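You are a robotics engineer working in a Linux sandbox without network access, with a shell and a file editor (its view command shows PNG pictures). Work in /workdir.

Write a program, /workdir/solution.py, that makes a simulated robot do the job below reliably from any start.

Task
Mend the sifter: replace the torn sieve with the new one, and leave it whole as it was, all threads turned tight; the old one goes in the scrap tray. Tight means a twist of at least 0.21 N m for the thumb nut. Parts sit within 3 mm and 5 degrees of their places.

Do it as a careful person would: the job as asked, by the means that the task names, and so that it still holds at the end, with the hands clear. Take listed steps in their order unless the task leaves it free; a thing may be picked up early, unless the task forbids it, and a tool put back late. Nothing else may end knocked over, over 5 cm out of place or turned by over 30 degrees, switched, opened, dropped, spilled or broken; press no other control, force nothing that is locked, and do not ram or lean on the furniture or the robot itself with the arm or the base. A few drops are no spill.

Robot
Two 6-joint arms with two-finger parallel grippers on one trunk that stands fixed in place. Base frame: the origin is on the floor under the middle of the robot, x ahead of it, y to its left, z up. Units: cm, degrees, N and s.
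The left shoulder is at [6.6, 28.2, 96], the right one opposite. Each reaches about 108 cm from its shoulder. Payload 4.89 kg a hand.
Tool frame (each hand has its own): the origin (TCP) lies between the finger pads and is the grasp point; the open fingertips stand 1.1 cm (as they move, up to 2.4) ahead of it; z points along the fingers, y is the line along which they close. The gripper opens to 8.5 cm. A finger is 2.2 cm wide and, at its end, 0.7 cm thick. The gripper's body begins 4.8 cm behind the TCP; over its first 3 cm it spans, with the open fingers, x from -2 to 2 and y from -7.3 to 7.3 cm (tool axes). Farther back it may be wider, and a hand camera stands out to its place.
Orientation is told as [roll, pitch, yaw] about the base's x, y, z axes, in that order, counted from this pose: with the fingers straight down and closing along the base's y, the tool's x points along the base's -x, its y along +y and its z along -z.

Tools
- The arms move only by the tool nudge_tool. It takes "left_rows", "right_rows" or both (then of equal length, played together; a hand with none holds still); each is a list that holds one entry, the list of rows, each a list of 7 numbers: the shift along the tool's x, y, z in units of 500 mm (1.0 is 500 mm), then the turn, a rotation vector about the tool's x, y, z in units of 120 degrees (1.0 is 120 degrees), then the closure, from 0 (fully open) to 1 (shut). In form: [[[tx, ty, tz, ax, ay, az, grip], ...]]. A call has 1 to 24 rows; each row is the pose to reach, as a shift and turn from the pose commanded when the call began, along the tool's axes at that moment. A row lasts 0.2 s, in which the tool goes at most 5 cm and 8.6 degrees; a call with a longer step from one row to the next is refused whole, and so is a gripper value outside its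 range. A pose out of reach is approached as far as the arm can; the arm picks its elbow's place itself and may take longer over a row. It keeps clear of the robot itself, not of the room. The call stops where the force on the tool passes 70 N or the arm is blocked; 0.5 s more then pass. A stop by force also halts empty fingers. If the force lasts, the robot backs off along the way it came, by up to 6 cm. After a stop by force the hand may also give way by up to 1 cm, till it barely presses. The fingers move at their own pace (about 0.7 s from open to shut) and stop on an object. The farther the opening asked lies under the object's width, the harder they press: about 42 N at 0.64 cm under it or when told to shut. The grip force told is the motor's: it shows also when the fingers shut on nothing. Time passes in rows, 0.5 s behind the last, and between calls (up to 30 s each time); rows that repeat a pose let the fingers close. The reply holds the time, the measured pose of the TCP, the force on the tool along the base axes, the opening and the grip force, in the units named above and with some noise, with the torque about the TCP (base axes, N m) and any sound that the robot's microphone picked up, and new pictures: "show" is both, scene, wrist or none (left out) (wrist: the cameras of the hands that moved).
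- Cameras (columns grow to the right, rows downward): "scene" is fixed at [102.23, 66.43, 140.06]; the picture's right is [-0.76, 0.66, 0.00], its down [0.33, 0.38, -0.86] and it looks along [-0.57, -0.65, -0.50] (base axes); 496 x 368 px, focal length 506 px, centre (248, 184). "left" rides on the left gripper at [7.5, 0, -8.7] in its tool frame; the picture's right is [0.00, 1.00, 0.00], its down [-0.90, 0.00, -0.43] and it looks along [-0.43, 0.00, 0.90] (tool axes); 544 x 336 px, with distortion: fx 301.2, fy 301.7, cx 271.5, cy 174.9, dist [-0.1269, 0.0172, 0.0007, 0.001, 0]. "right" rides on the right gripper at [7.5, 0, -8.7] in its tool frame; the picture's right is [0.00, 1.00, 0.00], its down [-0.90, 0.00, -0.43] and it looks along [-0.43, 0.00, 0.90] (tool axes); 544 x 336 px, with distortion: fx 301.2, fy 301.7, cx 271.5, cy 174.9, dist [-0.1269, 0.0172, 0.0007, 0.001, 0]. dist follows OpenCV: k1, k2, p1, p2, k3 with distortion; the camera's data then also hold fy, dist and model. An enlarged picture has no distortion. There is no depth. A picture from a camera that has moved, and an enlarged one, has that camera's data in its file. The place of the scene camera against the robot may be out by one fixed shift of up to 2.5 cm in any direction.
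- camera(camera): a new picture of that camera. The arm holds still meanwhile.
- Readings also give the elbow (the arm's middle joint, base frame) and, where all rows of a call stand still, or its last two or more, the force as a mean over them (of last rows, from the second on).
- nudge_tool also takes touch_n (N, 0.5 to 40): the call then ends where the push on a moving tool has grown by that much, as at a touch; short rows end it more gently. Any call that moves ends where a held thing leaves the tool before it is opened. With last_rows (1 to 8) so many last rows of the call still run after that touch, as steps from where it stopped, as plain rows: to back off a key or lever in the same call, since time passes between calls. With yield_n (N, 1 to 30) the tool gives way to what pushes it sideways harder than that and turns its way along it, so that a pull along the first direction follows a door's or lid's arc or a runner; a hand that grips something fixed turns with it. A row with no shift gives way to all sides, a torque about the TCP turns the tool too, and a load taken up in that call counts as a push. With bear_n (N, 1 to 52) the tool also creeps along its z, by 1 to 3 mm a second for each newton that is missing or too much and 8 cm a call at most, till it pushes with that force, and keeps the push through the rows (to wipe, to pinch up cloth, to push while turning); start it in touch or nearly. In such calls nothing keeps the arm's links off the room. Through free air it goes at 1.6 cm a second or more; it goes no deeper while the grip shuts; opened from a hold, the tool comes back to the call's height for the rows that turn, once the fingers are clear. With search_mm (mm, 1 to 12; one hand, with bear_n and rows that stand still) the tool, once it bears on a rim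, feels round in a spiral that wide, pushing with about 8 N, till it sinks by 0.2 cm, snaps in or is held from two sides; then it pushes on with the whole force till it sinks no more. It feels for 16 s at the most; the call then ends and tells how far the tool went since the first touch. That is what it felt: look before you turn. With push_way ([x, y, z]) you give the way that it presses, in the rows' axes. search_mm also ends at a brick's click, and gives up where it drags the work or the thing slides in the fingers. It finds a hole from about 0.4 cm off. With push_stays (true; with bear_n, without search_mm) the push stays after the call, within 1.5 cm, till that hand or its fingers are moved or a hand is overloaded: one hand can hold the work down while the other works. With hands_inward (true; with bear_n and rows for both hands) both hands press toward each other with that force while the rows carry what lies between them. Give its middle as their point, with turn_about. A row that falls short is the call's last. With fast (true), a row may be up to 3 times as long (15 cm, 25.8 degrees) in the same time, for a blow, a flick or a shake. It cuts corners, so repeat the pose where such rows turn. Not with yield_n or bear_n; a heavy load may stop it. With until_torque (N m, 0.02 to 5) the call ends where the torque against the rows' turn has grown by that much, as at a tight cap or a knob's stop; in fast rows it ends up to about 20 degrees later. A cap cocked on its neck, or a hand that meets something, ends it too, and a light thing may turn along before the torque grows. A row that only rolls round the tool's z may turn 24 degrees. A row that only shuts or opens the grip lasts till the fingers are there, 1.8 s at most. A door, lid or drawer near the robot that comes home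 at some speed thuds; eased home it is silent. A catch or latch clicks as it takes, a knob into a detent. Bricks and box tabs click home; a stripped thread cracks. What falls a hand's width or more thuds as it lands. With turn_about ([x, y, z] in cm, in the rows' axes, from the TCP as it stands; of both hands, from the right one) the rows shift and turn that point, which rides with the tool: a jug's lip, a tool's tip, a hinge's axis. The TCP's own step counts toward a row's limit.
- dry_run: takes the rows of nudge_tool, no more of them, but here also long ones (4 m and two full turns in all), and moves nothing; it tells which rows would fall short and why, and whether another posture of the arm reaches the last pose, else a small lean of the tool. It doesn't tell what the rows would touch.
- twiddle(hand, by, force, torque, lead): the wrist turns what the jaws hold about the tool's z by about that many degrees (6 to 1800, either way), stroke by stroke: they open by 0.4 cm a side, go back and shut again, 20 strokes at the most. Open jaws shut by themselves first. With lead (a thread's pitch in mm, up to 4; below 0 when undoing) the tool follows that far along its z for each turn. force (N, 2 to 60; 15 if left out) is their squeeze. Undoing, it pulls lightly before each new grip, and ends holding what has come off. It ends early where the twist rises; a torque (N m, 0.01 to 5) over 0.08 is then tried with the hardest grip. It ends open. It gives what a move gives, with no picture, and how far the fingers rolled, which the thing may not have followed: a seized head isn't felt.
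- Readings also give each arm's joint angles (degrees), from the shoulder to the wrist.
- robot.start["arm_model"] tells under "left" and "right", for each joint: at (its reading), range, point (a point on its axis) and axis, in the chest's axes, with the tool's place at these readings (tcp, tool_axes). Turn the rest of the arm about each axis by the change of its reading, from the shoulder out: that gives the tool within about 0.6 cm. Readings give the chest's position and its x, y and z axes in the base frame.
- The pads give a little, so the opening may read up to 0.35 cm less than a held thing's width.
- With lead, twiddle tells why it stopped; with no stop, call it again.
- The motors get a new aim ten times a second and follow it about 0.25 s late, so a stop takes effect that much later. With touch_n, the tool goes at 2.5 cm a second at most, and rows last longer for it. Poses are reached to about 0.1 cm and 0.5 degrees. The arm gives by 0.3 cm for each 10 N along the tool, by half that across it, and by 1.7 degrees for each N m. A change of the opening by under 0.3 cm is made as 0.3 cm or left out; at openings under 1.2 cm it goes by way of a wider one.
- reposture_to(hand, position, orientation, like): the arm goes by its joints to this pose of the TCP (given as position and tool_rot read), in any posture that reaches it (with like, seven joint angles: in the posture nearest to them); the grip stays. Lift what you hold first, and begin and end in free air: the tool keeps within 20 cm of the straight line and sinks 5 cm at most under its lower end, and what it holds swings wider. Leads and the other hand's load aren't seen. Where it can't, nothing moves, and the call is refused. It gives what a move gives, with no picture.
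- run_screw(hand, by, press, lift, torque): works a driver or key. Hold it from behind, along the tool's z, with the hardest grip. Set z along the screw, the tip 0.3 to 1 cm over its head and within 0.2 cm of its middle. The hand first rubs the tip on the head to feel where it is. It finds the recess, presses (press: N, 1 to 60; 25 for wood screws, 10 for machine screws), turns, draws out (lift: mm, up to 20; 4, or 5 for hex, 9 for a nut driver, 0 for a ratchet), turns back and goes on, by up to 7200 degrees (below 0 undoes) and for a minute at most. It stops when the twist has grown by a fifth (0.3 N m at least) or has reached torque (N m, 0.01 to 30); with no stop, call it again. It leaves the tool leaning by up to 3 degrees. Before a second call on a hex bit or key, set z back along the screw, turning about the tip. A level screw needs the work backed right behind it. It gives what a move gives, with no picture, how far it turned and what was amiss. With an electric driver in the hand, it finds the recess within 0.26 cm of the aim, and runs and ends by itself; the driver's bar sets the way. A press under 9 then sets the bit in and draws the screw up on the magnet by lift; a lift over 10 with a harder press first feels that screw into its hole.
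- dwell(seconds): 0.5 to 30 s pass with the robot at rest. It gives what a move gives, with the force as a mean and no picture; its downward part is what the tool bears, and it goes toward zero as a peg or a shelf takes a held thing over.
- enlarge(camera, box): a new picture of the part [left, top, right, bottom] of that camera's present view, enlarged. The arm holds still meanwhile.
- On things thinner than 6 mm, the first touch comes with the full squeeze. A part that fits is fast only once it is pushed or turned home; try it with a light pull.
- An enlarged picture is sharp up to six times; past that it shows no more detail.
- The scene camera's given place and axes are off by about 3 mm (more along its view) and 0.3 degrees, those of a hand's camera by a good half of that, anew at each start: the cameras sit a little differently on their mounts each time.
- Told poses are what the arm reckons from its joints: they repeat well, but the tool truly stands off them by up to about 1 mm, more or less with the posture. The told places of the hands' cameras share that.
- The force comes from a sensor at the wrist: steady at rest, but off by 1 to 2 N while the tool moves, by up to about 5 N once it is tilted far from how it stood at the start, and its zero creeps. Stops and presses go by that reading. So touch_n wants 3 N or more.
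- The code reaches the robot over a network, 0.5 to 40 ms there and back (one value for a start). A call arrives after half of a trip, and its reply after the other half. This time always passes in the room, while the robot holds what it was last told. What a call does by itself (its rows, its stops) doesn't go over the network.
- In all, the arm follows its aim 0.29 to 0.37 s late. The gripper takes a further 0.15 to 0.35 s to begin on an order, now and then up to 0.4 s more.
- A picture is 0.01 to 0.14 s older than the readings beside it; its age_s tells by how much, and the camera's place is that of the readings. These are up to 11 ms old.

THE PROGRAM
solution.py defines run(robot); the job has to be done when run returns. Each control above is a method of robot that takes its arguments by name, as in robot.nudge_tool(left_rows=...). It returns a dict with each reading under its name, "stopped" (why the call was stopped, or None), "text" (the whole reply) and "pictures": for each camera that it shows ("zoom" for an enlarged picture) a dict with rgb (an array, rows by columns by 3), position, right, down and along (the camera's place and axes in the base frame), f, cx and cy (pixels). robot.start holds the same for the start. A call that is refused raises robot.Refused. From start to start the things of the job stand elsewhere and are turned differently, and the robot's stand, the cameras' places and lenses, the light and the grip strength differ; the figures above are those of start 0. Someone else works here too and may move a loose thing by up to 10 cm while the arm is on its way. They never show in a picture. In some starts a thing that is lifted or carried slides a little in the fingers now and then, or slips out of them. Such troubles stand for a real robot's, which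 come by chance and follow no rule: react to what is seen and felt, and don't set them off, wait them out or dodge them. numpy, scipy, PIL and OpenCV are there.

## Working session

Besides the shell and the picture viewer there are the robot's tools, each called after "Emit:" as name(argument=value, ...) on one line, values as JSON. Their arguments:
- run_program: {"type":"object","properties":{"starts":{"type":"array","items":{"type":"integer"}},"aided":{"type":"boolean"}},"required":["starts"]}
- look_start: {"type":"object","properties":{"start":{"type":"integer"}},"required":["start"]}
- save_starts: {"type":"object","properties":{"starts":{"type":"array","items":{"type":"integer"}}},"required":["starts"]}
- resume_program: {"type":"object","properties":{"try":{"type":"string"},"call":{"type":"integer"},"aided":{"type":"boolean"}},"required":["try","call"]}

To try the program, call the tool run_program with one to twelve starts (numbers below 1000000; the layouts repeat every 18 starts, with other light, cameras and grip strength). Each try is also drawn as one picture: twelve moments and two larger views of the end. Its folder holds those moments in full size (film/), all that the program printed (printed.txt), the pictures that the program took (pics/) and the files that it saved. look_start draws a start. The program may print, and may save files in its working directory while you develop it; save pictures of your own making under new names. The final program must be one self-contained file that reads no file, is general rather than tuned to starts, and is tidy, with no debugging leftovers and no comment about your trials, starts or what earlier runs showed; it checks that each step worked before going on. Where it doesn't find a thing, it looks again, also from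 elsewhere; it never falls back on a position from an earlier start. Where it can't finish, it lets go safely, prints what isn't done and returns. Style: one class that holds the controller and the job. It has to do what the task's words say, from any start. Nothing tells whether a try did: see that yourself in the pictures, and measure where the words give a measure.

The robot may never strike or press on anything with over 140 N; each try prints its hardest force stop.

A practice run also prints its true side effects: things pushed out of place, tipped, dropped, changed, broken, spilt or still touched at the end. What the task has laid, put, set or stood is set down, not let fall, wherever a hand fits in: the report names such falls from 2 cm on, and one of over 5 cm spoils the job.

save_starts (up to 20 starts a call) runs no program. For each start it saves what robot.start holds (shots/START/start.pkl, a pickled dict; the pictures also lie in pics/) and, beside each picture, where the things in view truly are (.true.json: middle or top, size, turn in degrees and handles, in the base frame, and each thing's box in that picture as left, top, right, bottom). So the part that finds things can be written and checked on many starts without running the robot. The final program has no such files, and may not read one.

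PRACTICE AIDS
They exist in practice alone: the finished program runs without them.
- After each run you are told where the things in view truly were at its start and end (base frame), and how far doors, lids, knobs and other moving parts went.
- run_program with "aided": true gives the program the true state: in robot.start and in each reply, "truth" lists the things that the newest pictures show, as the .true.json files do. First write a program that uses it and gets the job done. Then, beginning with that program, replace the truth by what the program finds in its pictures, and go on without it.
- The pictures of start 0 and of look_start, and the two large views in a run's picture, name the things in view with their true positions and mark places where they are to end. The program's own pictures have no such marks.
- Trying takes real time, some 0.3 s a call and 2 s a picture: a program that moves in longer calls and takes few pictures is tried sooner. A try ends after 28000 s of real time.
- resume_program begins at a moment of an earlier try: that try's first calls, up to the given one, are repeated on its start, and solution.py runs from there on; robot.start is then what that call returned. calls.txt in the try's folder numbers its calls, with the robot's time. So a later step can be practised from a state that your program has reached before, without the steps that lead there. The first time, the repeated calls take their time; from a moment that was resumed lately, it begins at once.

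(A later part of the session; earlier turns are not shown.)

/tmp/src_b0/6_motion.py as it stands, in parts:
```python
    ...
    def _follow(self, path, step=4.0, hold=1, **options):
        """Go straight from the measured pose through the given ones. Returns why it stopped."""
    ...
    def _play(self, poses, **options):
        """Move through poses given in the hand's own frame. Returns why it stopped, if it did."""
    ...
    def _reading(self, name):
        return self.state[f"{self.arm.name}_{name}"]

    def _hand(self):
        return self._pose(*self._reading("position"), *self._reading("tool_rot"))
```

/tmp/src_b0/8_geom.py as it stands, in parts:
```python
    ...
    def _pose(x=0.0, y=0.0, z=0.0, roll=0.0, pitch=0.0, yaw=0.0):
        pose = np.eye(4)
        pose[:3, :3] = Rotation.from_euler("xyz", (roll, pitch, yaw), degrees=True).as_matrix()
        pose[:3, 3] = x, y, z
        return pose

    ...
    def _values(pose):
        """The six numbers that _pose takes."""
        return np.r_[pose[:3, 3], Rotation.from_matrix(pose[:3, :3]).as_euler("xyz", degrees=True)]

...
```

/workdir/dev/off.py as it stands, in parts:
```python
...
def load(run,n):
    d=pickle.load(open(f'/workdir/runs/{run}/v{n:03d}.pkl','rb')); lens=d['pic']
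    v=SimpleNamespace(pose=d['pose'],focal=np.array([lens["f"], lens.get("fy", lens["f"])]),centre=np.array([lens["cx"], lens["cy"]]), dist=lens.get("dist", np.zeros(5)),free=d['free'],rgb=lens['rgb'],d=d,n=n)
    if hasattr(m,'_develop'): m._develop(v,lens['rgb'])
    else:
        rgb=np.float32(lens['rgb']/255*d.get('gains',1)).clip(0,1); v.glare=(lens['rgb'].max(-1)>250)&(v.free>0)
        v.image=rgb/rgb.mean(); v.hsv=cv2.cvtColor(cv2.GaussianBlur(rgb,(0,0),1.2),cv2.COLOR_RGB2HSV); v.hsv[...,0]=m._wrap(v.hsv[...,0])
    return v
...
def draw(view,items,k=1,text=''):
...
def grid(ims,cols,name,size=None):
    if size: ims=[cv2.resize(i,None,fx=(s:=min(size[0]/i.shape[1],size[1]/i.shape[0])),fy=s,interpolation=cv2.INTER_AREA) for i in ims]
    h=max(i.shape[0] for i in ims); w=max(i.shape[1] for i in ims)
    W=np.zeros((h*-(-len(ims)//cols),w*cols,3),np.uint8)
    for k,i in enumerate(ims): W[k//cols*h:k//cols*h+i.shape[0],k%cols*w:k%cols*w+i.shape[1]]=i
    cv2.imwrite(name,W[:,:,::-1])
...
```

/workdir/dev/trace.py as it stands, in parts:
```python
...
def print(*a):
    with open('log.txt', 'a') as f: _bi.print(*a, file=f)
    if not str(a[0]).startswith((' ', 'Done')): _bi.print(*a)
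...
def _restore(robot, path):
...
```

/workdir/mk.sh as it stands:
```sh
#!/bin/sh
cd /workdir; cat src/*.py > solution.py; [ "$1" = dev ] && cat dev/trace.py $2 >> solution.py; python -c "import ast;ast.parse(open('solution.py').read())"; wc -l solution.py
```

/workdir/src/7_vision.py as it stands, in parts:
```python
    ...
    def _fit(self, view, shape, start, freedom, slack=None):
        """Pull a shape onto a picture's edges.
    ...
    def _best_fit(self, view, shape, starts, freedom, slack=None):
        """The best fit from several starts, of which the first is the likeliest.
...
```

```bash
cd /workdir && cat > /tmp/tt.py <<'EOF'
import re,glob,pickle,numpy as np
for d in sorted(glob.glob('/workdir/runs/03[367]*')):
    L=open(d+'/log.txt').read().split('\n'); out=[]
    for i,l in enumerate(L):
        if ' -47 2)' in l:
            y0=float(re.search(r'(-?[\d.]+)> F',L[i-1]).group(1)); y1=float(re.search(r'(-?[\d.]+)> F',l).group(1))
            t0=float(re.search(r' T(-?[\d.]+)',L[i-1]).group(1)); t1=float(re.search(r' T(-?[\d.]+)',l).group(1))
            out.append('%4.0f(%5.2f %5.2f)%s'%((y0-y1)%360,t0,t1,'' if 'True' in l else '!'))
    T=pickle.load(open(d+'/trace.pkl','rb')).get('truth',[])
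    ys=[x['yaw'] for c,t,tr in T for x in tr if x['name']=='sifter stand']
    print(d[-4:],'%4.0f'%(ys[-1]-ys[0]) if ys else '',' '.join(out))
EOF
python /tmp/tt.py
```

```text
3000    0   14(-0.02 -0.15)    1( 0.06 -0.21)   28( 0.00 -0.30)    2( 0.03 -0.30)
3001   -1   18(-0.01 -0.10)    2( 0.00 -0.33)   16( 0.02 -0.10)    2( 0.00 -0.23)
3002   -1   32( 0.00 -0.29)    8(-0.09 -0.15)   13( 0.01 -0.12)    8(-0.02 -0.04)
3003    0   38( 0.04 -0.23)    9(-0.03 -0.34)   18(-0.02 -0.22)    4( 0.01 -0.15)
3004   -1   14(-0.01 -0.25)    1( 0.05 -0.31)   11( 0.00 -0.15)    5( 0.05 -0.11)
3005    4   43( 0.01 -0.28)   10(-0.08 -0.33)   19( 0.01 -0.20)    9( 0.00 -0.33)
3006    0   23( 0.04 -0.24)   23(-0.01 -0.17)   17( 0.00 -0.13)   13(-0.03 -0.20)
3007   -3   16( 0.01 -0.15)   10(-0.03 -0.10)   18( 0.04 -0.12)   12( 0.00 -0.22)
3008   -1   11( 0.00 -0.12)    2(-0.01 -0.22)   17(-0.01 -0.25)    4( 0.00 -0.12)
3009    1   30(-0.05 -0.11)    1( 0.06 -0.27)    8( 0.03 -0.10)    6(-0.06 -0.15)
3010    0 
3011    1   14( 0.02 -0.19)    7( 0.06 -0.10)   15( 0.02 -0.15)    4(-0.05 -0.16)
3010    0   37( 0.01 -0.24)    8( 0.00 -0.09)   29( 0.01 -0.24)   20(-0.06 -0.12)
3012    0   18( 0.01 -0.15)    8(-0.03 -0.24)   16( 0.03 -0.11)    3( 0.08 -0.30)
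3013   -1   46( 0.00 -0.11)   12(-0.02 -0.20)   22( 0.00 -0.28)    1( 0.07 -0.33)
3014   -1   23( 0.00 -0.15)   22(-0.03 -0.40)   16( 0.01 -0.14)    3(-0.02 -0.26)
3015    0   17( 0.00 -0.13)    2( 0.00 -0.25)   22( 0.00 -0.20)    4(-0.08 -0.13)
3016   -1   35( 0.03 -0.27)    3( 0.01 -0.28)   15( 0.04 -0.26)    2( 0.01 -0.26)
3017    2   25(-0.02 -0.16)    1( 0.02 -0.27)   16( 0.01 -0.19)    2( 0.02 -0.24)
3018    1 
3019    0   17( 0.00 -0.23)    1( 0.03 -0.17)   17( 0.03 -0.12)    2(-0.01 -0.30)
3020   -1   17( 0.00 -0.31)   25(-0.07 -0.14)   20(-0.02 -0.14)    4(-0.05 -0.18)
3021    0   28( 0.04 -0.22)    7( 0.02 -0.35)   15( 0.02 -0.32)    1( 0.09 -0.21)
3022    0   11( 0.04 -0.22)    3( 0.01 -0.22)   12( 0.03 -0.16)    6(-0.08  0.03)
3018   -3   19( 0.02 -0.04)    1( 0.08 -0.22)   29(-0.01 -0.24)    4(-0.06 -0.35)
3020   -1   18( 0.00 -0.22)    7(-0.02 -0.11)   18( 0.01 -0.14)    1( 0.06 -0.29)
3023   -2   46(-0.02  0.29)!    4( 0.06 -0.12)    3( 0.01 -0.27)   47( 0.05  0.08)!   25( 0.04 -0.19)    3( 0.03 -0.28)
3024    0   14( 0.01 -0.15)    2( 0.01 -0.30)   18(-0.01 -0.04)    1( 0.00 -0.33)
3025    0   18( 0.00 -0.16)    5(-0.07 -0.20)   20( 0.02 -0.16)    2( 0.04 -0.33)
3026   -1   23(-0.01 -0.08)    4(-0.05 -0.11)   31(-0.04 -0.34)    1(-0.01 -0.36)
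3027  -14   14(-0.01 -0.06)    6( 0.01 -0.23)   14( 0.00 -0.09)   20(-0.08 -0.20)
3028    1   18( 0.01 -0.15)   16(-0.06 -0.15)   27( 0.00 -0.26)    1( 0.06 -0.28)
3029   -1   36(-0.06 -0.19)    2(-0.04 -0.41)   11( 0.00 -0.18)    1( 0.12 -0.11)
3030    0 
3031   -1   41(-0.01 -0.18)    5(-0.03 -0.21)    9( 0.04 -0.17)    2( 0.05 -0.20)
3032    0   18( 0.01 -0.18)    2( 0.01 -0.30)   18(-0.02 -0.30)    1( 0.04 -0.32)
```

```bash
cd /workdir && sed -n '336,362p' runs/037_start3027/log.txt | cut -c1-190 | sed 's/0.0 0.0 //g'; python - <<'EOF'
import pickle
T=pickle.load(open('/workdir/runs/037_start3027/trace.pkl','rb'))['truth']; last=None
for c,t,tr in T:
    for x in tr:
        if x['name']=='sifter stand':
            k=(tuple(x['centre'][:2]),x['yaw'])
            if k!=last and c>380: print(c,k,end='; ')
            last=k
EOF
```

```text
   764.2 c426 turn(first nut left[-180,140] -47 2) -> True <48.29 12.12 97.96|0.2 -0.2 82.3> F[2.8, 0.7, -0.6] T-0.06 w2.96/43
   766.9 c428 turn(first nut left[-180,140] 57.41) -> False <48.30 12.12 97.95|0.1 -0.2 140.0> F[0.0, 0.9, -0.8] T0.01 w4.24/0
   766.9 c429 detect(view96 nut <48.16 12.10 96.73|139.7> 0.70 False) -> ((<48.16 12.06 96.73|139.7>,0.99)) 
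   766.9 c429 set_stand(<55.82 10.00 0.00|-15.1>) -> None 
   769.6 c431 close_on(first nut 0.00) -> None <48.20 12.06 97.98|139.8> F[2.0, 2.7, -1.1] T0.01 w2.96/43
   769.6 c431 regrip(first nut left[-180,140] 139.71 0.00) -> None <48.20 12.06 97.98|139.8> F[2.0, 2.7, -1.1] T0.01 w2.96/43
   771.4 c432 turn(first nut left[-180,140] -47 2) -> True <48.22 12.05 97.97|-0.1 0.3 134.3> F[0.3, 0.6, -0.4] T-0.23 w2.96/42
   775.1 c435 release() -> None <48.18 12.06 100.20|-0.1 0.3 134.9> F[-0.8, 0.7, -0.5] T-0.02 w4.24/0
Done: screw the first nut tight
  CK 435 screw the second nut tight
   777.8 c437 detect(view97 nut <53.87 28.04 77.60|160.0> 1.50 False) -> ((<53.89 28.02 77.60|160.0>,1.00)) 
   785.7 c439 lower(<53.89 28.02 78.80|160.0>) -> -0.01 <53.90 28.05 78.79|-0.1 0.0 160.0> F[-0.3, 0.6, -0.5] T0.04 w4.64/0
   787.3 c440 close_on(second nut 2.60) -> None <53.91 28.05 78.80|0.2 -0.1 160.0> F[-0.2, 0.3, -0.4] T0.02 w2.96/17
   787.3 GAUGE second nut <0.01 0.03 -0.00|-0.2 0.1 -0.0> q1.00/1.00 w2.96 v98 bias<0.14 -0.03 -0.22|-0.1 0.2 0.0>
   792.7 c444 lift() -> None <53.95 28.06 92.90|0.2 -0.1 160.0> F[-0.1, 0.7, -0.8] T0.0 w2.96/16
   797.6 c447 detect(view99 rod in bar <63.55 7.93 96.00|-15.1> 1.50 False) -> ((<63.31 6.63 96.00|-15.1>,0.89)) 
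   800.6 GAUGE second nut <-0.05 0.01 -0.23|0.3 0.3 0.0> q0.98/0.98 w2.96 v100 
   805.8 c453 lower(<63.32 6.68 98.91|-0.1 -0.4 140.8> 0.80 1.20) -> 0.06 <63.32 6.67 98.97|-0.2 -0.5 140.4> F[0.8, 0.5, -0.1] T0.01 w2.96/16
   805.8 GAUGE second nut <-0.01 -0.03 -0.00|0.1 0.6 0.0> q0.98/0.98 w2.96 v101 
   805.8 c454 set_down(<63.31 6.63 97.48|140.8>) -> 0.07 <63.32 6.67 98.97|-0.2 -0.5 140.4> F[0.8, 0.5, -0.1] T0.01 w2.96/16
   815.3 c456 turn(second nut left[-179,141] -320.00 14) -> False <63.31 6.64 98.86|0.1 -0.7 -179.5> F[0.9, 0.3, -0.6] T0.01 w2.92/20
   816.7 c457 is_caught(-0.48) -> True <63.31 6.64 98.86|0.2 -0.6 -179.4> F[0.6, 0.4, -6.4] T-0.01 w2.92/20
   822.0 c459 turn(second nut left[-179,141] 320.23) -> False <63.32 6.65 98.97|0.7 -0.2 140.8> F[-0.1, 0.8, -0.9] T0.0 w4.24/0
   822.0 c460 detect(view102 nut <63.31 6.63 97.36|140.8> 0.70 False) -> ((<63.31 6.64 97.36|140.8>,1.00)) 
   822.0 c460 set_stand(<55.82 10.01 0.00|-15.1>) -> None 
   824.6 c462 close_on(second nut 2.60) -> None <63.32 6.63 98.65|-0.2 -0.1 140.8> F[0.6, 1.2, -0.3] T0.0 w2.96/20
   824.6 c462 regrip(second nut left[-179,141] 140.83 2.60) -> None <63.32 6.63 98.65|-0.2 -0.1 140.8> F[0.6, 1.2, -0.3] T0.0 w2.96/20
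384 ((56.1, 10.1), -15.0); 389 ((56.1, 10.1), -14.0); 425 ((56.0, 10.1), -14.0); 426 ((56.0, 9.9), -15.0); 432 ((55.9, 9.3), -19.0); 453 ((55.9, 9.3), -20.0); 469 ((55.9, 9.3), -19.0); 474 ((55.9, 9.3), -20.0); 480 ((55.9, 9.2), -20.0); 481 ((56.0, 9.3), -20.0); 486 ((56.0, 9.2), -20.0); 505 ((55.9, 9.1), -21.0); 511 ((56.0, 10.0), -28.0); 
```

```bash
cd /workdir && ./mk.sh dev
```

```text
1476 solution.py
```

Emit:
run_program(starts=[3030,5006,5152,5035,5062,5067,5114,5107], aided=true)

```text
start 3030: the program ran to its end; ended at 1004 s after 556 calls; force stops 0; side effects: none; picture: runs/046_start3030/film.png
truly, at the start (base frame, cm): sifter stand middle [74.5, 17.3, 86.0], turned -101.0 degrees; sieve pan middle [74.5, 17.3, 79.7], turned -101.0 degrees; blue sieve middle [74.5, 17.3, 82.9], turned -101.0 degrees; new sieve middle [66.9, 40.7, 77.9], turned -91.0 degrees; red sieve middle [74.5, 17.3, 89.3], turned -101.0 degrees; sieve lid middle [74.5, 17.3, 92.2], turned -101.0 degrees; clamp bar middle [74.5, 17.3, 94.4], turned -101.0 degrees; thumb nut middle [76.0, 25.2, 95.9], turned -101.0 degrees; thumb nut middle [73.0, 9.5, 95.9], turned -101.0 degrees; torn sieve middle [74.5, 17.3, 86.1], turned -101.0 degrees; scrap tray top [101.1, -5.0, 76.4], turned -45.0 degrees
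truly, at the end (base frame, cm): sifter stand middle [74.6, 17.4, 86.0], turned -101.0 degrees; sieve pan middle [74.7, 17.5, 79.7], turned -101.0 degrees; blue sieve middle [74.7, 17.5, 82.9], turned -101.0 degrees; new sieve middle [74.7, 17.5, 86.1], turned -12.0 degrees; red sieve middle [74.7, 17.5, 89.3], turned -101.0 degrees; sieve lid middle [74.7, 17.5, 92.2], turned -3.0 degrees; clamp bar middle [74.6, 17.5, 94.4], turned -101.0 degrees; thumb nut middle [76.2, 25.3, 95.9], turned -16.0 degrees; thumb nut middle [73.1, 9.6, 95.9], turned -17.0 degrees; torn sieve middle [100.8, -5.3, 78.3], turned -138.0 degrees
Trying again to put on the lid: the lid is not where it was

start 5006: the program ran to its end; ended at 900 s after 496 calls; force stops 0; side effects: none; picture: runs/046_start5006/film.png
truly, at the start (base frame, cm): sifter stand middle [66.5, 19.7, 86.0], turned -53.0 degrees; sieve pan middle [66.5, 19.7, 79.7], turned -53.0 degrees; blue sieve middle [66.5, 19.7, 82.9], turned -53.0 degrees; new sieve middle [50.2, 37.3, 77.9], turned 60.0 degrees; red sieve middle [66.5, 19.7, 89.3], turned -53.0 degrees; sieve lid middle [66.5, 19.7, 92.2], turned -53.0 degrees; clamp bar middle [66.5, 19.7, 94.4], turned -53.0 degrees; thumb nut middle [61.7, 26.0, 95.9], turned -53.0 degrees; thumb nut middle [71.4, 13.3, 95.9], turned -53.0 degrees; torn sieve middle [66.5, 19.7, 86.1], turned -53.0 degrees; scrap tray top [87.0, -4.9, 76.4], turned -45.0 degrees
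truly, at the end (base frame, cm): sifter stand middle [66.5, 19.9, 86.0], turned -53.0 degrees; sieve pan middle [66.6, 19.9, 79.7], turned -53.0 degrees; blue sieve middle [66.6, 20.0, 82.9], turned -53.0 degrees; new sieve middle [66.6, 20.0, 86.1], turned 7.0 degrees; red sieve middle [66.6, 20.0, 89.3], turned -53.0 degrees; sieve lid middle [66.6, 19.9, 92.2], turned -53.0 degrees; clamp bar middle [66.5, 19.9, 94.5], turned -54.0 degrees; thumb nut middle [61.8, 26.3, 96.0], turned 54.0 degrees; thumb nut middle [71.3, 13.4, 95.9], turned 28.0 degrees; torn sieve middle [87.0, -4.7, 78.3], turned -134.0 degrees; scrap tray top [87.0, -4.9, 76.4], turned -45.0 degrees

start 5152: the program ran to its end; ended at 944 s after 519 calls; force stops 0; side effects: none; picture: runs/046_start5152/film.png
truly, at the start (base frame, cm): sifter stand middle [61.1, 11.4, 86.0], turned -112.0 degrees; sieve pan middle [61.1, 11.4, 79.7], turned -112.0 degrees; blue sieve middle [61.1, 11.4, 82.9], turned -112.0 degrees; new sieve middle [40.4, 22.3, 77.9], turned -3.0 degrees; red sieve middle [61.1, 11.4, 89.3], turned -112.0 degrees; sieve lid middle [61.1, 11.4, 92.2], turned -112.0 degrees; clamp bar middle [61.1, 11.4, 94.4], turned -112.0 degrees; thumb nut middle [64.1, 18.8, 95.9], turned -112.0 degrees; thumb nut middle [58.2, 3.9, 95.9], turned -112.0 degrees; torn sieve middle [61.1, 11.4, 86.1], turned -112.0 degrees; scrap tray top [79.9, -12.0, 76.4], turned -45.0 degrees
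truly, at the end (base frame, cm): sifter stand middle [61.2, 11.4, 86.0], turned -113.0 degrees; sieve pan middle [61.1, 11.4, 79.7], turned -113.0 degrees; blue sieve middle [61.0, 11.4, 82.9], turned -113.0 degrees; new sieve middle [61.0, 11.4, 86.1], turned 66.0 degrees; red sieve middle [61.0, 11.4, 89.3], turned -112.0 degrees; sieve lid middle [61.0, 11.3, 92.2], turned -114.0 degrees; clamp bar middle [61.1, 11.4, 94.4], turned -113.0 degrees; thumb nut middle [64.3, 18.7, 95.9], turned -33.0 degrees; thumb nut middle [58.0, 4.0, 95.9], turned -29.0 degrees; torn sieve middle [79.9, -11.5, 78.3], turned -174.0 degrees; scrap tray top [79.9, -12.0, 76.4], turned -45.0 degrees
Trying again to put on the lid: the lid does not go home
Trying again to put on the lid: the lid does not go home

start 5035: the program ran to its end; ended at 964 s after 524 calls; force stops 0; side effects: none; picture: runs/046_start5035/film.png
truly, at the start (base frame, cm): sifter stand middle [69.8, -0.8, 86.0], turned -80.0 degrees; sieve pan middle [69.8, -0.8, 79.7], turned -80.0 degrees; blue sieve middle [69.8, -0.8, 82.9], turned -80.0 degrees; new sieve middle [54.5, 25.2, 77.9], turned 78.0 degrees; red sieve middle [69.8, -0.8, 89.3], turned -80.0 degrees; sieve lid middle [69.8, -0.8, 92.2], turned -80.0 degrees; clamp bar middle [69.8, -0.8, 94.4], turned -80.0 degrees; thumb nut middle [68.3, 7.0, 95.9], turned -80.0 degrees; thumb nut middle [71.2, -8.7, 95.9], turned -80.0 degrees; torn sieve middle [69.8, -0.8, 86.1], turned -80.0 degrees; scrap tray top [90.5, -15.6, 76.4], turned -45.0 degrees
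truly, at the end (base frame, cm): sifter stand middle [69.5, -0.9, 86.0], turned -81.0 degrees; sieve pan middle [69.4, -0.9, 79.7], turned -81.0 degrees; blue sieve middle [69.5, -0.9, 82.9], turned -81.0 degrees; new sieve middle [69.4, -0.9, 86.1], turned -5.0 degrees; red sieve middle [69.4, -0.9, 89.3], turned -82.0 degrees; sieve lid middle [69.5, -0.9, 92.2], turned -162.0 degrees; clamp bar middle [69.5, -1.0, 94.4], turned -81.0 degrees; thumb nut middle [68.3, 7.0, 95.9], turned 6.0 degrees; thumb nut middle [70.7, -8.8, 95.9], turned 4.0 degrees; torn sieve middle [90.3, -15.5, 78.3], turned 15.0 degrees; scrap tray top [90.5, -15.6, 76.4], turned -45.0 degrees
Trying again to put on the lid: the lid is not where it was

start 5062: the program ran to its end; ended at 897 s after 494 calls; force stops 0; side effects: none; picture: runs/046_start5062/film.png
truly, at the start (base frame, cm): sifter stand middle [61.1, 11.4, 86.0], turned -112.0 degrees; sieve pan middle [61.1, 11.4, 79.7], turned -112.0 degrees; blue sieve middle [61.1, 11.4, 82.9], turned -112.0 degrees; new sieve middle [40.4, 22.3, 77.9], turned -3.0 degrees; red sieve middle [61.1, 11.4, 89.3], turned -112.0 degrees; sieve lid middle [61.1, 11.4, 92.2], turned -112.0 degrees; clamp bar middle [61.1, 11.4, 94.4], turned -112.0 degrees; thumb nut middle [64.1, 18.8, 95.9], turned -112.0 degrees; thumb nut middle [58.2, 3.9, 95.9], turned -112.0 degrees; torn sieve middle [61.1, 11.4, 86.1], turned -112.0 degrees; scrap tray top [79.9, -12.0, 76.4], turned -45.0 degrees; scrap tray middle [79.9, -12.0, 77.5], turned -45.0 degrees
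truly, at the end (base frame, cm): sifter stand middle [61.2, 11.5, 86.0], turned -113.0 degrees; sieve pan middle [61.3, 11.5, 79.7], turned -113.0 degrees; blue sieve middle [61.4, 11.5, 82.9], turned -113.0 degrees; new sieve middle [61.4, 11.5, 86.1], turned 65.0 degrees; red sieve middle [61.4, 11.5, 89.3], turned -113.0 degrees; sieve lid middle [61.4, 11.5, 92.2], turned -113.0 degrees; clamp bar middle [61.2, 11.5, 94.4], turned -113.0 degrees; thumb nut middle [64.3, 18.9, 95.9], turned -40.0 degrees; thumb nut middle [58.2, 4.1, 95.9], turned -40.0 degrees; torn sieve middle [79.9, -11.7, 78.3], turned -155.0 degrees; scrap tray top [79.9, -12.0, 76.4], turned -45.0 degrees

start 5067: the program ran to its end; ended at 985 s after 551 calls; force stops 0; side effects: none; picture: runs/046_start5067/film.png
truly, at the start (base frame, cm): sifter stand middle [86.1, 20.0, 86.0], turned -79.0 degrees; sieve pan middle [86.1, 20.0, 79.7], turned -79.0 degrees; blue sieve middle [86.1, 20.0, 82.9], turned -79.0 degrees; new sieve middle [66.0, 31.1, 77.9], turned 165.0 degrees; red sieve middle [86.1, 20.0, 89.3], turned -79.0 degrees; sieve lid middle [86.1, 20.0, 92.2], turned -79.0 degrees; clamp bar middle [86.1, 20.0, 94.4], turned -79.0 degrees; thumb nut middle [84.5, 27.9, 95.9], turned -79.0 degrees; thumb nut middle [87.6, 12.2, 95.9], turned -79.0 degrees; torn sieve middle [86.1, 20.0, 86.1], turned -79.0 degrees; scrap tray top [94.0, -5.0, 76.4], turned -45.0 degrees
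truly, at the end (base frame, cm): sifter stand middle [86.0, 20.2, 86.0], turned -80.0 degrees; sieve pan middle [85.9, 20.2, 79.7], turned -80.0 degrees; blue sieve middle [85.9, 20.2, 82.9], turned -80.0 degrees; new sieve middle [85.9, 20.2, 86.1], turned 85.0 degrees; red sieve middle [85.9, 20.2, 89.3], turned -78.0 degrees; sieve lid middle [85.9, 20.2, 92.2], turned -178.0 degrees; clamp bar middle [86.0, 20.2, 94.4], turned -80.0 degrees; thumb nut middle [84.7, 28.1, 95.9], turned -9.0 degrees; thumb nut middle [87.4, 12.3, 95.9], turned 6.0 degrees; torn sieve middle [93.8, -5.1, 78.3], turned -56.0 degrees
Trying again to put on the lid: the lid has slipped out of the fingers

start 5114: the program ran to its end; ended at 965 s after 522 calls; force stops 0; side effects: none; picture: runs/046_start5114/film.png
truly, at the start (base frame, cm): sifter stand middle [66.5, 19.6, 86.0], turned -53.0 degrees; sieve pan middle [66.5, 19.6, 79.7], turned -53.0 degrees; blue sieve middle [66.5, 19.6, 82.9], turned -53.0 degrees; new sieve middle [50.2, 37.3, 77.9], turned 60.0 degrees; red sieve middle [66.5, 19.6, 89.3], turned -53.0 degrees; sieve lid middle [66.5, 19.6, 92.2], turned -53.0 degrees; clamp bar middle [66.5, 19.6, 94.4], turned -53.0 degrees; thumb nut middle [61.7, 26.0, 95.9], turned -53.0 degrees; thumb nut middle [71.4, 13.3, 95.9], turned -53.0 degrees; torn sieve middle [66.5, 19.6, 86.1], turned -53.0 degrees; scrap tray top [87.0, -5.0, 76.4], turned -45.0 degrees
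truly, at the end (base frame, cm): sifter stand middle [66.6, 19.9, 86.0], turned -54.0 degrees; sieve pan middle [66.5, 19.9, 79.7], turned -54.0 degrees; blue sieve middle [66.5, 19.9, 82.9], turned -53.0 degrees; new sieve middle [66.5, 19.9, 86.1], turned 7.0 degrees; red sieve middle [66.5, 19.9, 89.3], turned -53.0 degrees; sieve lid middle [66.5, 20.0, 92.2], turned -93.0 degrees; clamp bar middle [66.5, 19.9, 94.4], turned -54.0 degrees; thumb nut middle [61.8, 26.3, 95.9], turned 26.0 degrees; thumb nut middle [71.3, 13.5, 95.9], turned 34.0 degrees; torn sieve middle [86.9, -4.7, 78.3], turned -135.0 degrees; scrap tray top [87.0, -5.0, 76.4], turned -45.0 degrees
Trying again to put on the lid: the lid has slipped out of the fingers

start 5107: the program ran to its end; ended at 985 s after 526 calls; force stops 0; side effects: none; picture: runs/046_start5107/film.png
truly, at the start (base frame, cm): sifter stand middle [69.8, -0.8, 86.0], turned -80.0 degrees; sieve pan middle [69.8, -0.8, 79.7], turned -80.0 degrees; blue sieve middle [69.8, -0.8, 82.9], turned -80.0 degrees; new sieve middle [54.5, 25.2, 77.9], turned 78.0 degrees; red sieve middle [69.8, -0.8, 89.3], turned -80.0 degrees; sieve lid middle [69.8, -0.8, 92.2], turned -80.0 degrees; clamp bar middle [69.8, -0.8, 94.4], turned -80.0 degrees; thumb nut middle [68.3, 7.0, 95.9], turned -80.0 degrees; thumb nut middle [71.2, -8.7, 95.9], turned -80.0 degrees; torn sieve middle [69.8, -0.8, 86.1], turned -80.0 degrees; scrap tray top [90.5, -15.6, 76.4], turned -45.0 degrees
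truly, at the end (base frame, cm): sifter stand middle [69.6, -1.1, 86.0], turned -80.0 degrees; sieve pan middle [69.5, -1.0, 79.7], turned -79.0 degrees; blue sieve middle [69.5, -1.0, 82.9], turned -79.0 degrees; new sieve middle [69.5, -1.0, 86.1], turned -3.0 degrees; red sieve middle [69.5, -1.0, 89.3], turned -80.0 degrees; sieve lid middle [69.4, -1.0, 92.2], turned -80.0 degrees; clamp bar middle [69.5, -1.1, 94.4], turned -80.0 degrees; thumb nut middle [68.2, 6.8, 95.9], turned 6.0 degrees; thumb nut middle [70.9, -9.0, 95.9], turned 5.0 degrees; torn sieve middle [90.4, -15.3, 78.3], turned -84.0 degrees; scrap tray top [90.5, -15.6, 76.4], turned -45.0 degrees
```

```bash
cd /workdir && cp -r src /tmp/src_046; N=10 python dev/rep.py 046 | grep -v "^    \[" | grep -v "NOTE\|MOVED\|Trying\|-> ()" | cut -c1-150; grep -A32 "CK.*put on the lid" runs/046_start5152/log.txt | grep "GAUGE\|set_down\|lower\|detect" | cut -c1-170 | sed 's/0.0 0.0 //g'
```

```text
== 046_start3030 done 13 twist []
   526.0 c287 set_down(<101.14 -5.15 80.30|45.1>) -> 0.27 <97.12 -2.33 80.66|0.0 -25.3 45.5> F[1.5, 0.2, 1.4] T0.12 w0.52/38
   FOUND lid lid <84.16 60.15 79.00|0.0> views 85-86 8s sieve(84.0 60.3 77.5 y-81 t0)
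   667.9 c365 set_down(<74.72 17.23 93.70|79.6> 0.70) -> 0.24 <74.63 17.41 94.62|-0.4 0.3 79.5> F[0.4, -0.9, 0.3] T0.01 w2.96/27
== 046_start5006 done 13 twist []
   607.5 c332 set_down(<66.46 19.78 95.10|-53.0> 2.30) -> 0.26 <66.46 19.76 96.49|-0.5 -0.4 126.4> F[-0.6, 0.3, 2.0] T0.04 w2.59/19
== 046_start5035 done 13 twist []
   305.3 GAUGE second nut <-0.30 0.01 0.17|-0.2 0.2 -0.0> q1.00/1.00 w2.91 v30
   482.3 c257 set_down(<90.18 -15.47 80.30|15.2>) -> 0.23 <91.42 -20.17 80.94|-0.1 -0.3 15.0> F[0.6, -0.2, 0.3] T-0.01 w0.38/42
   FOUND lid lid <49.16 17.19 79.00|0.0> views 76-77 18s sieve(49.2 17.1 77.5 y-80 t0)
   668.5 c359 set_down(<69.59 -0.97 95.10|-80.2> 2.30) -> 0.29 <69.67 -1.08 96.41|0.2 -0.9 99.9> F[0.4, 0.0, 0.0] T0.01 w2.59/22
== 046_start5062 done 13 twist []
   410.1 c220 detect(view47 sieve <59.00 36.00 79.90|100.0> 1.50 False) -> ((<59.20 35.97 79.90|100.0>,0.71))
   516.2 GAUGE upper sieve <0.02 0.02 -0.41|0.2 -0.2 -0.0> q0.91/0.91 w0.40 v63
   564.8 c306 set_down(<61.39 11.22 93.70|68.2> 0.70) -> 0.29 <61.41 11.31 94.83|0.2 0.0 68.3> F[-1.5, -1.7, 1.1] T0.01 w3.01/25
== 046_start5067 done 13 twist []
   573.3 GAUGE upper sieve <0.05 -0.03 -0.32|-0.5 0.0 0.0> q0.92/0.92 w0.40 v75
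   584.3 GAUGE upper sieve <-0.03 -0.03 -0.44|-0.1 -0.0 0.0> q0.95/0.95 w0.40 v76
   FOUND lid lid <71.04 5.14 79.00|-0.0> views 80-81 19s sieve(71.0 5.1 77.5 y-98 t0)
   693.7 c386 set_down(<86.13 20.17 95.10|-78.6> 2.30) -> 0.24 <86.11 20.08 96.42|0.5 0.1 101.6> F[-0.2, 0.6, 1.9] T-0.02 w2.60/21
== 046_start5107 done 13 twist []
   427.5 c227 set_down(<52.00 8.00 79.90|-80.0>) -> 0.23 <56.62 8.90 80.48|-0.4 0.2 99.6> F[0.4, -0.1, 0.8] T0.02 w0.39/32
   559.4 c291 set_down(<69.58 -0.88 88.10|-79.4> 0.70) -> 0.33 <74.40 -0.04 88.69|0.3 -0.9 100.8> F[-0.1, -0.1, 0.5] T0.04 w0.45/32
== 046_start5114 done 13 twist []
   FOUND lid lid <90.07 34.09 79.00|0.0> views 72-73 13s sieve(90.0 34.0 77.5 y-40 t0)
== 046_start5152 done 13 twist []
   348.9 c181 set_down(<63.00 36.00 77.40|15.0>) -> 0.25 <63.05 35.96 79.01|0.1 0.4 14.6> F[0.6, 0.6, 0.5] T0.0 w2.60/20
   568.2 GAUGE lid <0.11 0.02 -0.18|0.1 -2.7 -0.0> q0.80/0.89 w3.00 v70
   568.2 c308 set_down(<61.03 11.42 93.70|68.6> 0.70) -> 0.51 <61.06 11.52 94.99|0.9 0.1 68.4> F[0.0, 0.1, 0.8] T0.01 w3.00/18
   585.7 GAUGE lid <0.06 0.01 -0.22|0.3 -5.3 -0.0> q0.83/0.92 w3.00 v73
   585.7 c319 set_down(<61.09 11.58 93.70|68.6> 0.70) -> 0.77 <61.12 11.72 95.04|1.0 2.0 68.3> F[-0.2, -0.1, 1.1] T0.01 w3.00/18
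   539.7 c291 detect(view66 lid <62.04 -8.93 79.00|60.0> 1.50 False) -> ((<62.02 -9.00 79.00|60.0>,0.93)) 
   543.6 c293 lower(<62.02 -9.00 80.00|60.0>) -> 0.02 <62.00 -9.03 80.02|0.2 0.2 59.8> F[0.8, 0.8, 0.7] T0.01 w4.80/0
   545.1 GAUGE lid <0.03 -0.01 -0.01|-0.1 -0.2 0.2> q0.87/0.98 w3.00 v67 bias<-0.23 -0.02 0.29|-0.2 0.3 0.2>
   556.2 c301 detect(view68 sieve <61.01 11.40 91.30|68.6> 1.50 False) -> ((<61.03 11.42 91.30|68.6>,0.78)) 
   558.7 GAUGE lid <-0.20 0.03 0.19|-1.0 0.4 -0.0> q0.92/0.92 w3.00 v69 
   566.4 c306 lower(<61.12 11.56 94.52|1.1 -0.2 68.4> 1.50 1.20) -> 0.48 <61.05 11.52 95.00|1.2 -0.4 68.3> F[0.1, 0.2, 0.8] T0.0 w3.00/18
   568.2 GAUGE lid <0.11 0.02 -0.18|0.1 -2.7 -0.0> q0.80/0.89 w3.00 v70 
   568.2 c308 set_down(<61.03 11.42 93.70|68.6> 0.70) -> 0.51 <61.06 11.52 94.99|0.9 0.1 68.4> F[0.0, 0.1, 0.8] T0.01 w3.00/18
   573.9 c312 detect(view71 sieve <61.03 11.42 91.30|68.6> 1.50 False) -> ((<61.04 11.44 91.30|68.6>,0.81)) 
   576.3 GAUGE lid <-0.13 -0.03 0.20|-0.1 0.9 0.0> q0.92/0.92 w3.00 v72 
   584.1 c317 lower(<61.19 11.78 94.50|1.0 1.7 68.4> 1.50 1.20) -> 0.55 <61.12 11.70 95.05|1.0 2.0 68.3> F[-0.2, 0.1, 0.6] T0.01 w3.00/17
   585.7 GAUGE lid <0.06 0.01 -0.22|0.3 -5.3 -0.0> q0.83/0.92 w3.00 v73 
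   585.7 c319 set_down(<61.09 11.58 93.70|68.6> 0.70) -> 0.77 <61.12 11.72 95.04|1.0 2.0 68.3> F[-0.2, -0.1, 1.1] T0.01 w3.00/18
   591.5 c323 detect(view74 sieve <61.04 11.44 91.30|68.6> 1.50 False) -> ((<61.05 11.42 91.30|68.6>,0.78)) 
   594.0 GAUGE lid <0.06 0.01 -0.03|0.1 0.3 0.0> q0.97/0.97 w3.00 v75 
   602.6 c328 lower(<61.10 11.45 94.72|0.6 6.7 68.4> 1.50 1.20) -> 0.02 <61.13 11.53 94.74|0.6 6.4 68.2> F[0.9, 1.1, 0.9] T0.0 w3.00/17
   602.6 GAUGE lid <-0.06 0.03 0.05|-0.1 0.5 0.0> q0.97/0.97 w3.00 v76 
   602.6 c329 set_down(<61.00 11.28 93.70|68.6> 0.70) -> 0.08 <61.13 11.53 94.74|0.6 6.4 68.2> F[0.9, 1.1, 0.9] T0.0 w3.00/17
   607.0 c333 detect(view77 lid <61.05 11.42 93.70|68.6> 1.50 False) -> ((<61.00 11.44 93.70|68.6>,0.93)) 
   610.4 c335 detect(view78 bar <62.96 35.91 77.40|14.6> 1.50 False) -> ((<62.98 35.90 77.40|14.7>,1.00),(<62.07 35.66 77.40|14.6>,0.60),(<63.90 3
   615.1 c337 lower(<62.98 35.90 78.70|14.7>) -> -0.01 <62.97 35.96 78.69|-0.1 -0.1 14.7> F[0.8, 0.6, 0.2] T0.0 w4.60/0
   616.8 GAUGE clamp bar <-0.01 -0.06 0.01|0.1 0.1 -0.0> q1.00/1.00 w2.60 v79 bias<-0.10 -0.01 0.18|0.0 0.7 -0.0>
```

```bash
cd /workdir && cat > /tmp/x_torque.py <<'EOF'


def run(robot):
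    m = _restore(robot, '/workdir/runs/037_start3027/ck435.pkl')
    m.arm = m.arms[0]; m.arm.opening = 0.0; m.held = None
    def yaw():
        m.robot.camera(camera='scene')
        return [(x['yaw'], x['centre'][:2]) for x in m.robot.truth if x['name'] == 'sifter stand']
    for press in (0.0, 0.3, 0.3):
        m._follow([m._pose(z=-press) @ m._hand()], hold=3)
        _bi.print('press', press, m._reading('mean force'), yaw())
        out = []
        for k in range(12):
            m._play([m._pose(yaw=-2)] * 3)
            out.append('%.0f:%.2f' % (m._values(m._hand())[5], m._reading('ft_torque')[2]))
        _bi.print(' '.join(out), m._reading('mean force'), yaw())
EOF
./mk.sh dev /tmp/x_torque.py
```

```text
1492 solution.py
```

Emit:
resume_program(try="037_start3027", call=510, aided=true)

```text
start 3027: the program ran to its end; ended at 960 s after 45 calls; force stops 0; side effects: sieve nut is still touched; picture: runs/047_start3027/film.png
truly, at the start (base frame, cm): sifter stand middle [56.5, 10.3, 86.0], turned -14.0 degrees; sieve pan middle [56.5, 10.3, 79.7], turned -14.0 degrees; blue sieve middle [56.5, 10.3, 82.9], turned -14.0 degrees; new sieve middle [68.1, 35.9, 77.9], turned -71.0 degrees; red sieve middle [56.5, 10.3, 89.3], turned -14.0 degrees; sieve lid middle [56.5, 10.3, 92.2], turned -14.0 degrees; clamp bar middle [56.5, 10.3, 94.4], turned -14.0 degrees; thumb nut middle [48.7, 12.2, 95.9], turned -14.0 degrees; thumb nut middle [64.3, 8.4, 95.9], turned -14.0 degrees; torn sieve middle [56.5, 10.3, 86.1], turned -14.0 degrees; scrap tray top [79.9, -5.0, 76.4], turned -45.0 degrees
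truly, at the end (base frame, cm): sifter stand middle [56.8, 11.9, 86.2], turned -40.0 degrees; sieve pan middle [56.5, 12.1, 80.0], turned -38.0 degrees; blue sieve middle [56.6, 12.0, 83.2], turned -38.0 degrees; new sieve middle [56.7, 11.9, 86.4], turned -111.0 degrees; red sieve middle [56.8, 11.9, 89.6], turned -38.0 degrees; sieve lid middle [56.8, 11.8, 92.5], turned -40.0 degrees; clamp bar middle [57.0, 11.7, 94.7], turned -40.0 degrees; thumb nut middle [50.8, 16.8, 96.4], turned 46.0 degrees; thumb nut middle [63.1, 6.6, 96.0], turned 28.0 degrees; torn sieve middle [79.5, -5.0, 78.3], turned -25.0 degrees; scrap tray top [79.9, -5.0, 76.4], turned -45.0 degrees; scrap tray middle [79.9, -5.0, 77.5], turned -45.0 degrees; oval steel dish middle [95.7, 15.7, 76.8], turned 53.0 degrees
press 0.0 [1.77, 1.05, -0.53] [(-21.0, [55.9, 9.1])]
133:0.22 131:0.26 129:0.36 127:0.30 126:0.38 124:0.46 122:0.44 119:0.23 117:0.28 115:0.24 113:0.25 111:0.25 [-5.6, 1.82, 0.33] [(-29.0, [56.1, 10.2])]
press 0.3 [-6.46, 2.41, 6.75] [(-29.0, [56.1, 10.2])]
109:0.27 107:0.33 105:0.35 103:0.26 101:0.28 99:0.28 97:0.26 95:0.28 93:0.27 91:0.21 89:0.19 87:0.27 [-7.63, -1.0, 6.0] [(-30.0, [56.2, 10.5])]
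press 0.3 [-8.24, -1.31, 10.1] [(-30.0, [56.2, 10.4])]
85:0.28 83:0.29 81:0.35 79:0.40 77:0.35 76:0.46 73:0.38 72:0.52 69:0.35 67:0.45 66:0.48 64:0.39 [-7.19, 2.03, 8.42] [(-40.0, [56.8, 11.9])]
```

```bash
cd /workdir && cat > /tmp/gx.py <<'EOF'
import sys; sys.path.insert(0,'/workdir/dev')
from off import *
import re, itertools
from multiprocessing import Pool
inv=np.linalg.inv
FR=[(0.3,0.1,0.3,1.5,3,1),(0.1,0.1,0.3,1.5,3,1),(0.05,0.05,0.3,1.5,3,1),(0.025,0.025,0.3,1,3,.5),(0.01,0.01,0.3,1,3,.5)]
def one(run):
    L=[l for l in open(f'/workdir/runs/{run}/log.txt') if 'GAUGE' in l]; out=[]
    for a,b in zip(L,L[1:]):
        if 'bias' in a and 'bias' not in b and a.split('<')[0].split('GAUGE')[1]==b.split('<')[0].split('GAUGE')[1]:
            va,vb=[load(run,int(re.search(r' v(\d+)',l).group(1))) for l in (a,b)]
            if vb.n-va.n>6: continue
            sh={'cla':'bar','lid':'lid','tor':'torn sieve','upp':'sieve','new':'sieve'}.get(va.d['held'][:3],'nut'); s=m.shapes[sh]; g=va.d['grip']; row=[]
            for fr in FR:
                e=va.d['hand']@inv(g); p,q=m._best_fit(va,s,[e],fr); bias=inv(p)@e if q>=.76 else np.eye(4)
                e=vb.d['hand']@inv(g)@inv(bias); p,q2=m._best_fit(vb,s,[e],fr)
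                if q2<.8:
                    p,q2=m._best_fit(vb,s,[e@m._pose(z=z,pitch=t) for z,t in itertools.product((0,-.4,-.8,-1.2,.4),(0,-8,8))],fr)
                row.append([*m._values(inv(e)@p),q,q2])
            out.append((run,vb.n,sh,row))
    return out
if __name__=='__main__':
    cv2.setNumThreads(1)
    runs=[os.path.basename(d) for p in ('036','037','046') for d in glob.glob(f'/workdir/runs/{p}*')]
    R=sum(Pool(os.cpu_count()).map(one,runs),[]); pickle.dump(R,open('/tmp/gx.pkl','wb'))
    np.set_printoptions(precision=2,suppress=True,linewidth=170)
    for sh in ('nut','bar','lid','sieve','torn sieve'):
        A=np.array([r[3] for r in R if r[2]==sh]); print(sh,len(A))
        for k,fr in enumerate(FR):
            B=A[:,k]; print('  ',fr[0],'p90',np.percentile(abs(B[:,:6]),90,axis=0),'max',abs(B[:,:6]).max(0),'zmax %.2f'%B[:,2].max(),'q',np.percentile(B[:,6:],[0,10],axis=0).ravel())
EOF
nproc; time OMP_NUM_THREADS=1 python /tmp/gx.py
```

```text
2
nut 61
   0.3 p90 [0.06 0.05 0.05 0.33 0.44 0.  ] max [0.08 0.1  0.23 0.46 0.55 0.  ] zmax 0.07 q [0.95 0.84 0.98 0.89]
   0.1 p90 [0.07 0.05 0.1  0.32 0.62 0.  ] max [0.08 0.1  0.21 0.49 0.91 0.  ] zmax 0.10 q [0.95 0.84 0.97 0.89]
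   0.05 p90 [0.05 0.05 0.09 0.31 0.74 0.  ] max [0.06 0.1  0.23 0.33 1.18 0.  ] zmax 0.12 q [0.91 0.84 0.97 0.89]
   0.025 p90 [0.01 0.04 0.08 0.23 0.66 0.  ] max [0.13 0.07 0.29 0.36 1.33 0.  ] zmax 0.19 q [0.88 0.82 0.95 0.88]
   0.01 p90 [0.   0.01 0.07 0.49 0.69 0.  ] max [0.12 0.1  0.31 0.92 1.61 0.  ] zmax 0.19 q [0.84 0.81 0.93 0.86]
bar 63
   0.3 p90 [0.07 0.08 0.13 0.16 0.91 0.15] max [0.14 0.11 0.54 0.27 1.35 0.27] zmax 0.07 q [0.54 0.74 0.84 0.9 ]
   0.1 p90 [0.07 0.08 0.13 0.15 0.95 0.15] max [0.13 0.11 0.54 0.27 1.35 0.28] zmax 0.07 q [0.6  0.73 0.84 0.89]
   0.05 p90 [0.07 0.07 0.14 0.24 1.02 0.16] max [0.11 0.1  0.54 0.36 1.34 0.27] zmax 0.06 q [0.6  0.74 0.84 0.89]
   0.025 p90 [0.07 0.06 0.19 0.25 1.19 0.25] max [0.21 0.17 0.57 0.37 4.83 0.63] zmax 0.43 q [0.6  0.74 0.8  0.84]
   0.01 p90 [0.1  0.02 0.3  0.44 2.75 0.55] max [0.26 0.19 0.69 0.75 7.95 0.79] zmax 0.69 q [0.49 0.69 0.68 0.8 ]
lid 61
   0.3 p90 [0.18 0.05 0.2  0.92 0.7  0.  ] max [0.24 0.16 0.28 1.31 1.03 0.01] zmax 0.21 q [0.85 0.83 0.88 0.89]
   0.1 p90 [0.17 0.04 0.19 0.76 0.71 0.  ] max [0.21 0.16 0.28 1.32 1.53 0.01] zmax 0.19 q [0.86 0.83 0.88 0.88]
   0.05 p90 [0.12 0.05 0.15 0.69 0.59 0.01] max [0.2  0.11 0.28 1.52 1.06 0.01] zmax 0.16 q [0.85 0.83 0.88 0.89]
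   0.025 p90 [0.2  0.04 0.21 0.73 0.65 0.01] max [0.24 0.19 0.27 2.09 1.08 0.02] zmax 0.24 q [0.85 0.84 0.88 0.88]
   0.01 p90 [0.19 0.02 0.15 0.92 0.79 0.  ] max [0.21 0.19 0.26 1.86 1.73 0.04] zmax 0.26 q [0.75 0.82 0.85 0.85]
sieve 95
   0.3 p90 [0.09 0.07 0.31 0.66 0.51 0.  ] max [0.23 0.2  0.68 1.04 3.99 0.1 ] zmax 0.23 q [0.78 0.72 0.82 0.85]
   0.1 p90 [0.09 0.07 0.29 0.61 0.51 0.  ] max [0.2  0.15 0.68 2.63 4.19 0.1 ] zmax 0.20 q [0.75 0.74 0.83 0.84]
   0.05 p90 [0.07 0.06 0.3  0.61 0.52 0.  ] max [0.15 0.19 0.68 0.95 3.7  0.09] zmax 0.15 q [0.76 0.7  0.81 0.84]
   0.025 p90 [0.06 0.03 0.31 0.64 0.57 0.  ] max [0.16 0.19 0.7  0.84 1.27 0.05] zmax 0.08 q [0.69 0.74 0.79 0.81]
   0.01 p90 [0.09 0.16 0.37 0.98 0.9  0.01] max [0.2  0.18 1.03 2.53 2.51 0.03] zmax 0.20 q [0.64 0.68 0.7  0.77]
torn sieve 39
   0.3 p90 [0.09 0.09 0.35 0.67 0.35 0.  ] max [0.3  0.24 1.7  3.67 0.55 0.04] zmax 0.16 q [0.77 0.81 0.83 0.89]
   0.1 p90 [0.08 0.09 0.37 0.75 0.3  0.  ] max [0.3  0.25 1.69 3.66 0.47 0.04] zmax 0.17 q [0.81 0.78 0.82 0.88]
   0.05 p90 [0.06 0.12 0.42 0.77 0.44 0.  ] max [0.24 0.23 1.84 5.04 0.66 0.09] zmax 0.16 q [0.75 0.74 0.81 0.87]
   0.025 p90 [0.13 0.06 0.46 0.85 0.52 0.01] max [0.2  0.17 1.92 4.41 2.86 0.05] zmax 0.16 q [0.73 0.71 0.78 0.82]
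   0.01 p90 [0.13 0.16 0.6  1.08 1.19 0.01] max [0.2  0.18 1.93 4.43 3.82 0.04] zmax 0.16 q [0.69 0.65 0.74 0.79]
real	1m6.529s
user	1m54.385s
sys	0m0.727s
```

```bash
cd /workdir && cat > /tmp/s2.py <<'EOF'
import sys; sys.path.insert(0,'/workdir/dev')
from off import *
inv=np.linalg.inv
ims=[]; s=m.shapes['lid']; g=load('046_start5152',67).d['grip']; fr=(0.3,0.1,0.3,1.5,3,1)
for n in (67,69):
    v=load('046_start5152',n); e=v.d['hand']@inv(g)
    for p,q in (m._fit(v,s,e,fr),m._best_fit(v,s,[e],fr)):
        print(m._values(inv(e)@p).round(2),q); ims.append(draw(v,[(s,p,q)],1,str(n)))
grid(ims,2,'/workdir/pics/a1.png',(800,560))
EOF
python /tmp/s2.py
```

```text
[ 0.22  0.03 -0.28 -0.16 -0.67  0.  ] 0.8688524590163934
[ 0.26  0.01 -0.3   0.15 -0.45 -0.  ] 0.9836065573770492
[ 0.03  0.02 -0.07  0.47 -0.17  0.  ] 0.9193548387096774
[ 0.03  0.02 -0.07  0.47 -0.17  0.  ] 0.9193548387096774
```

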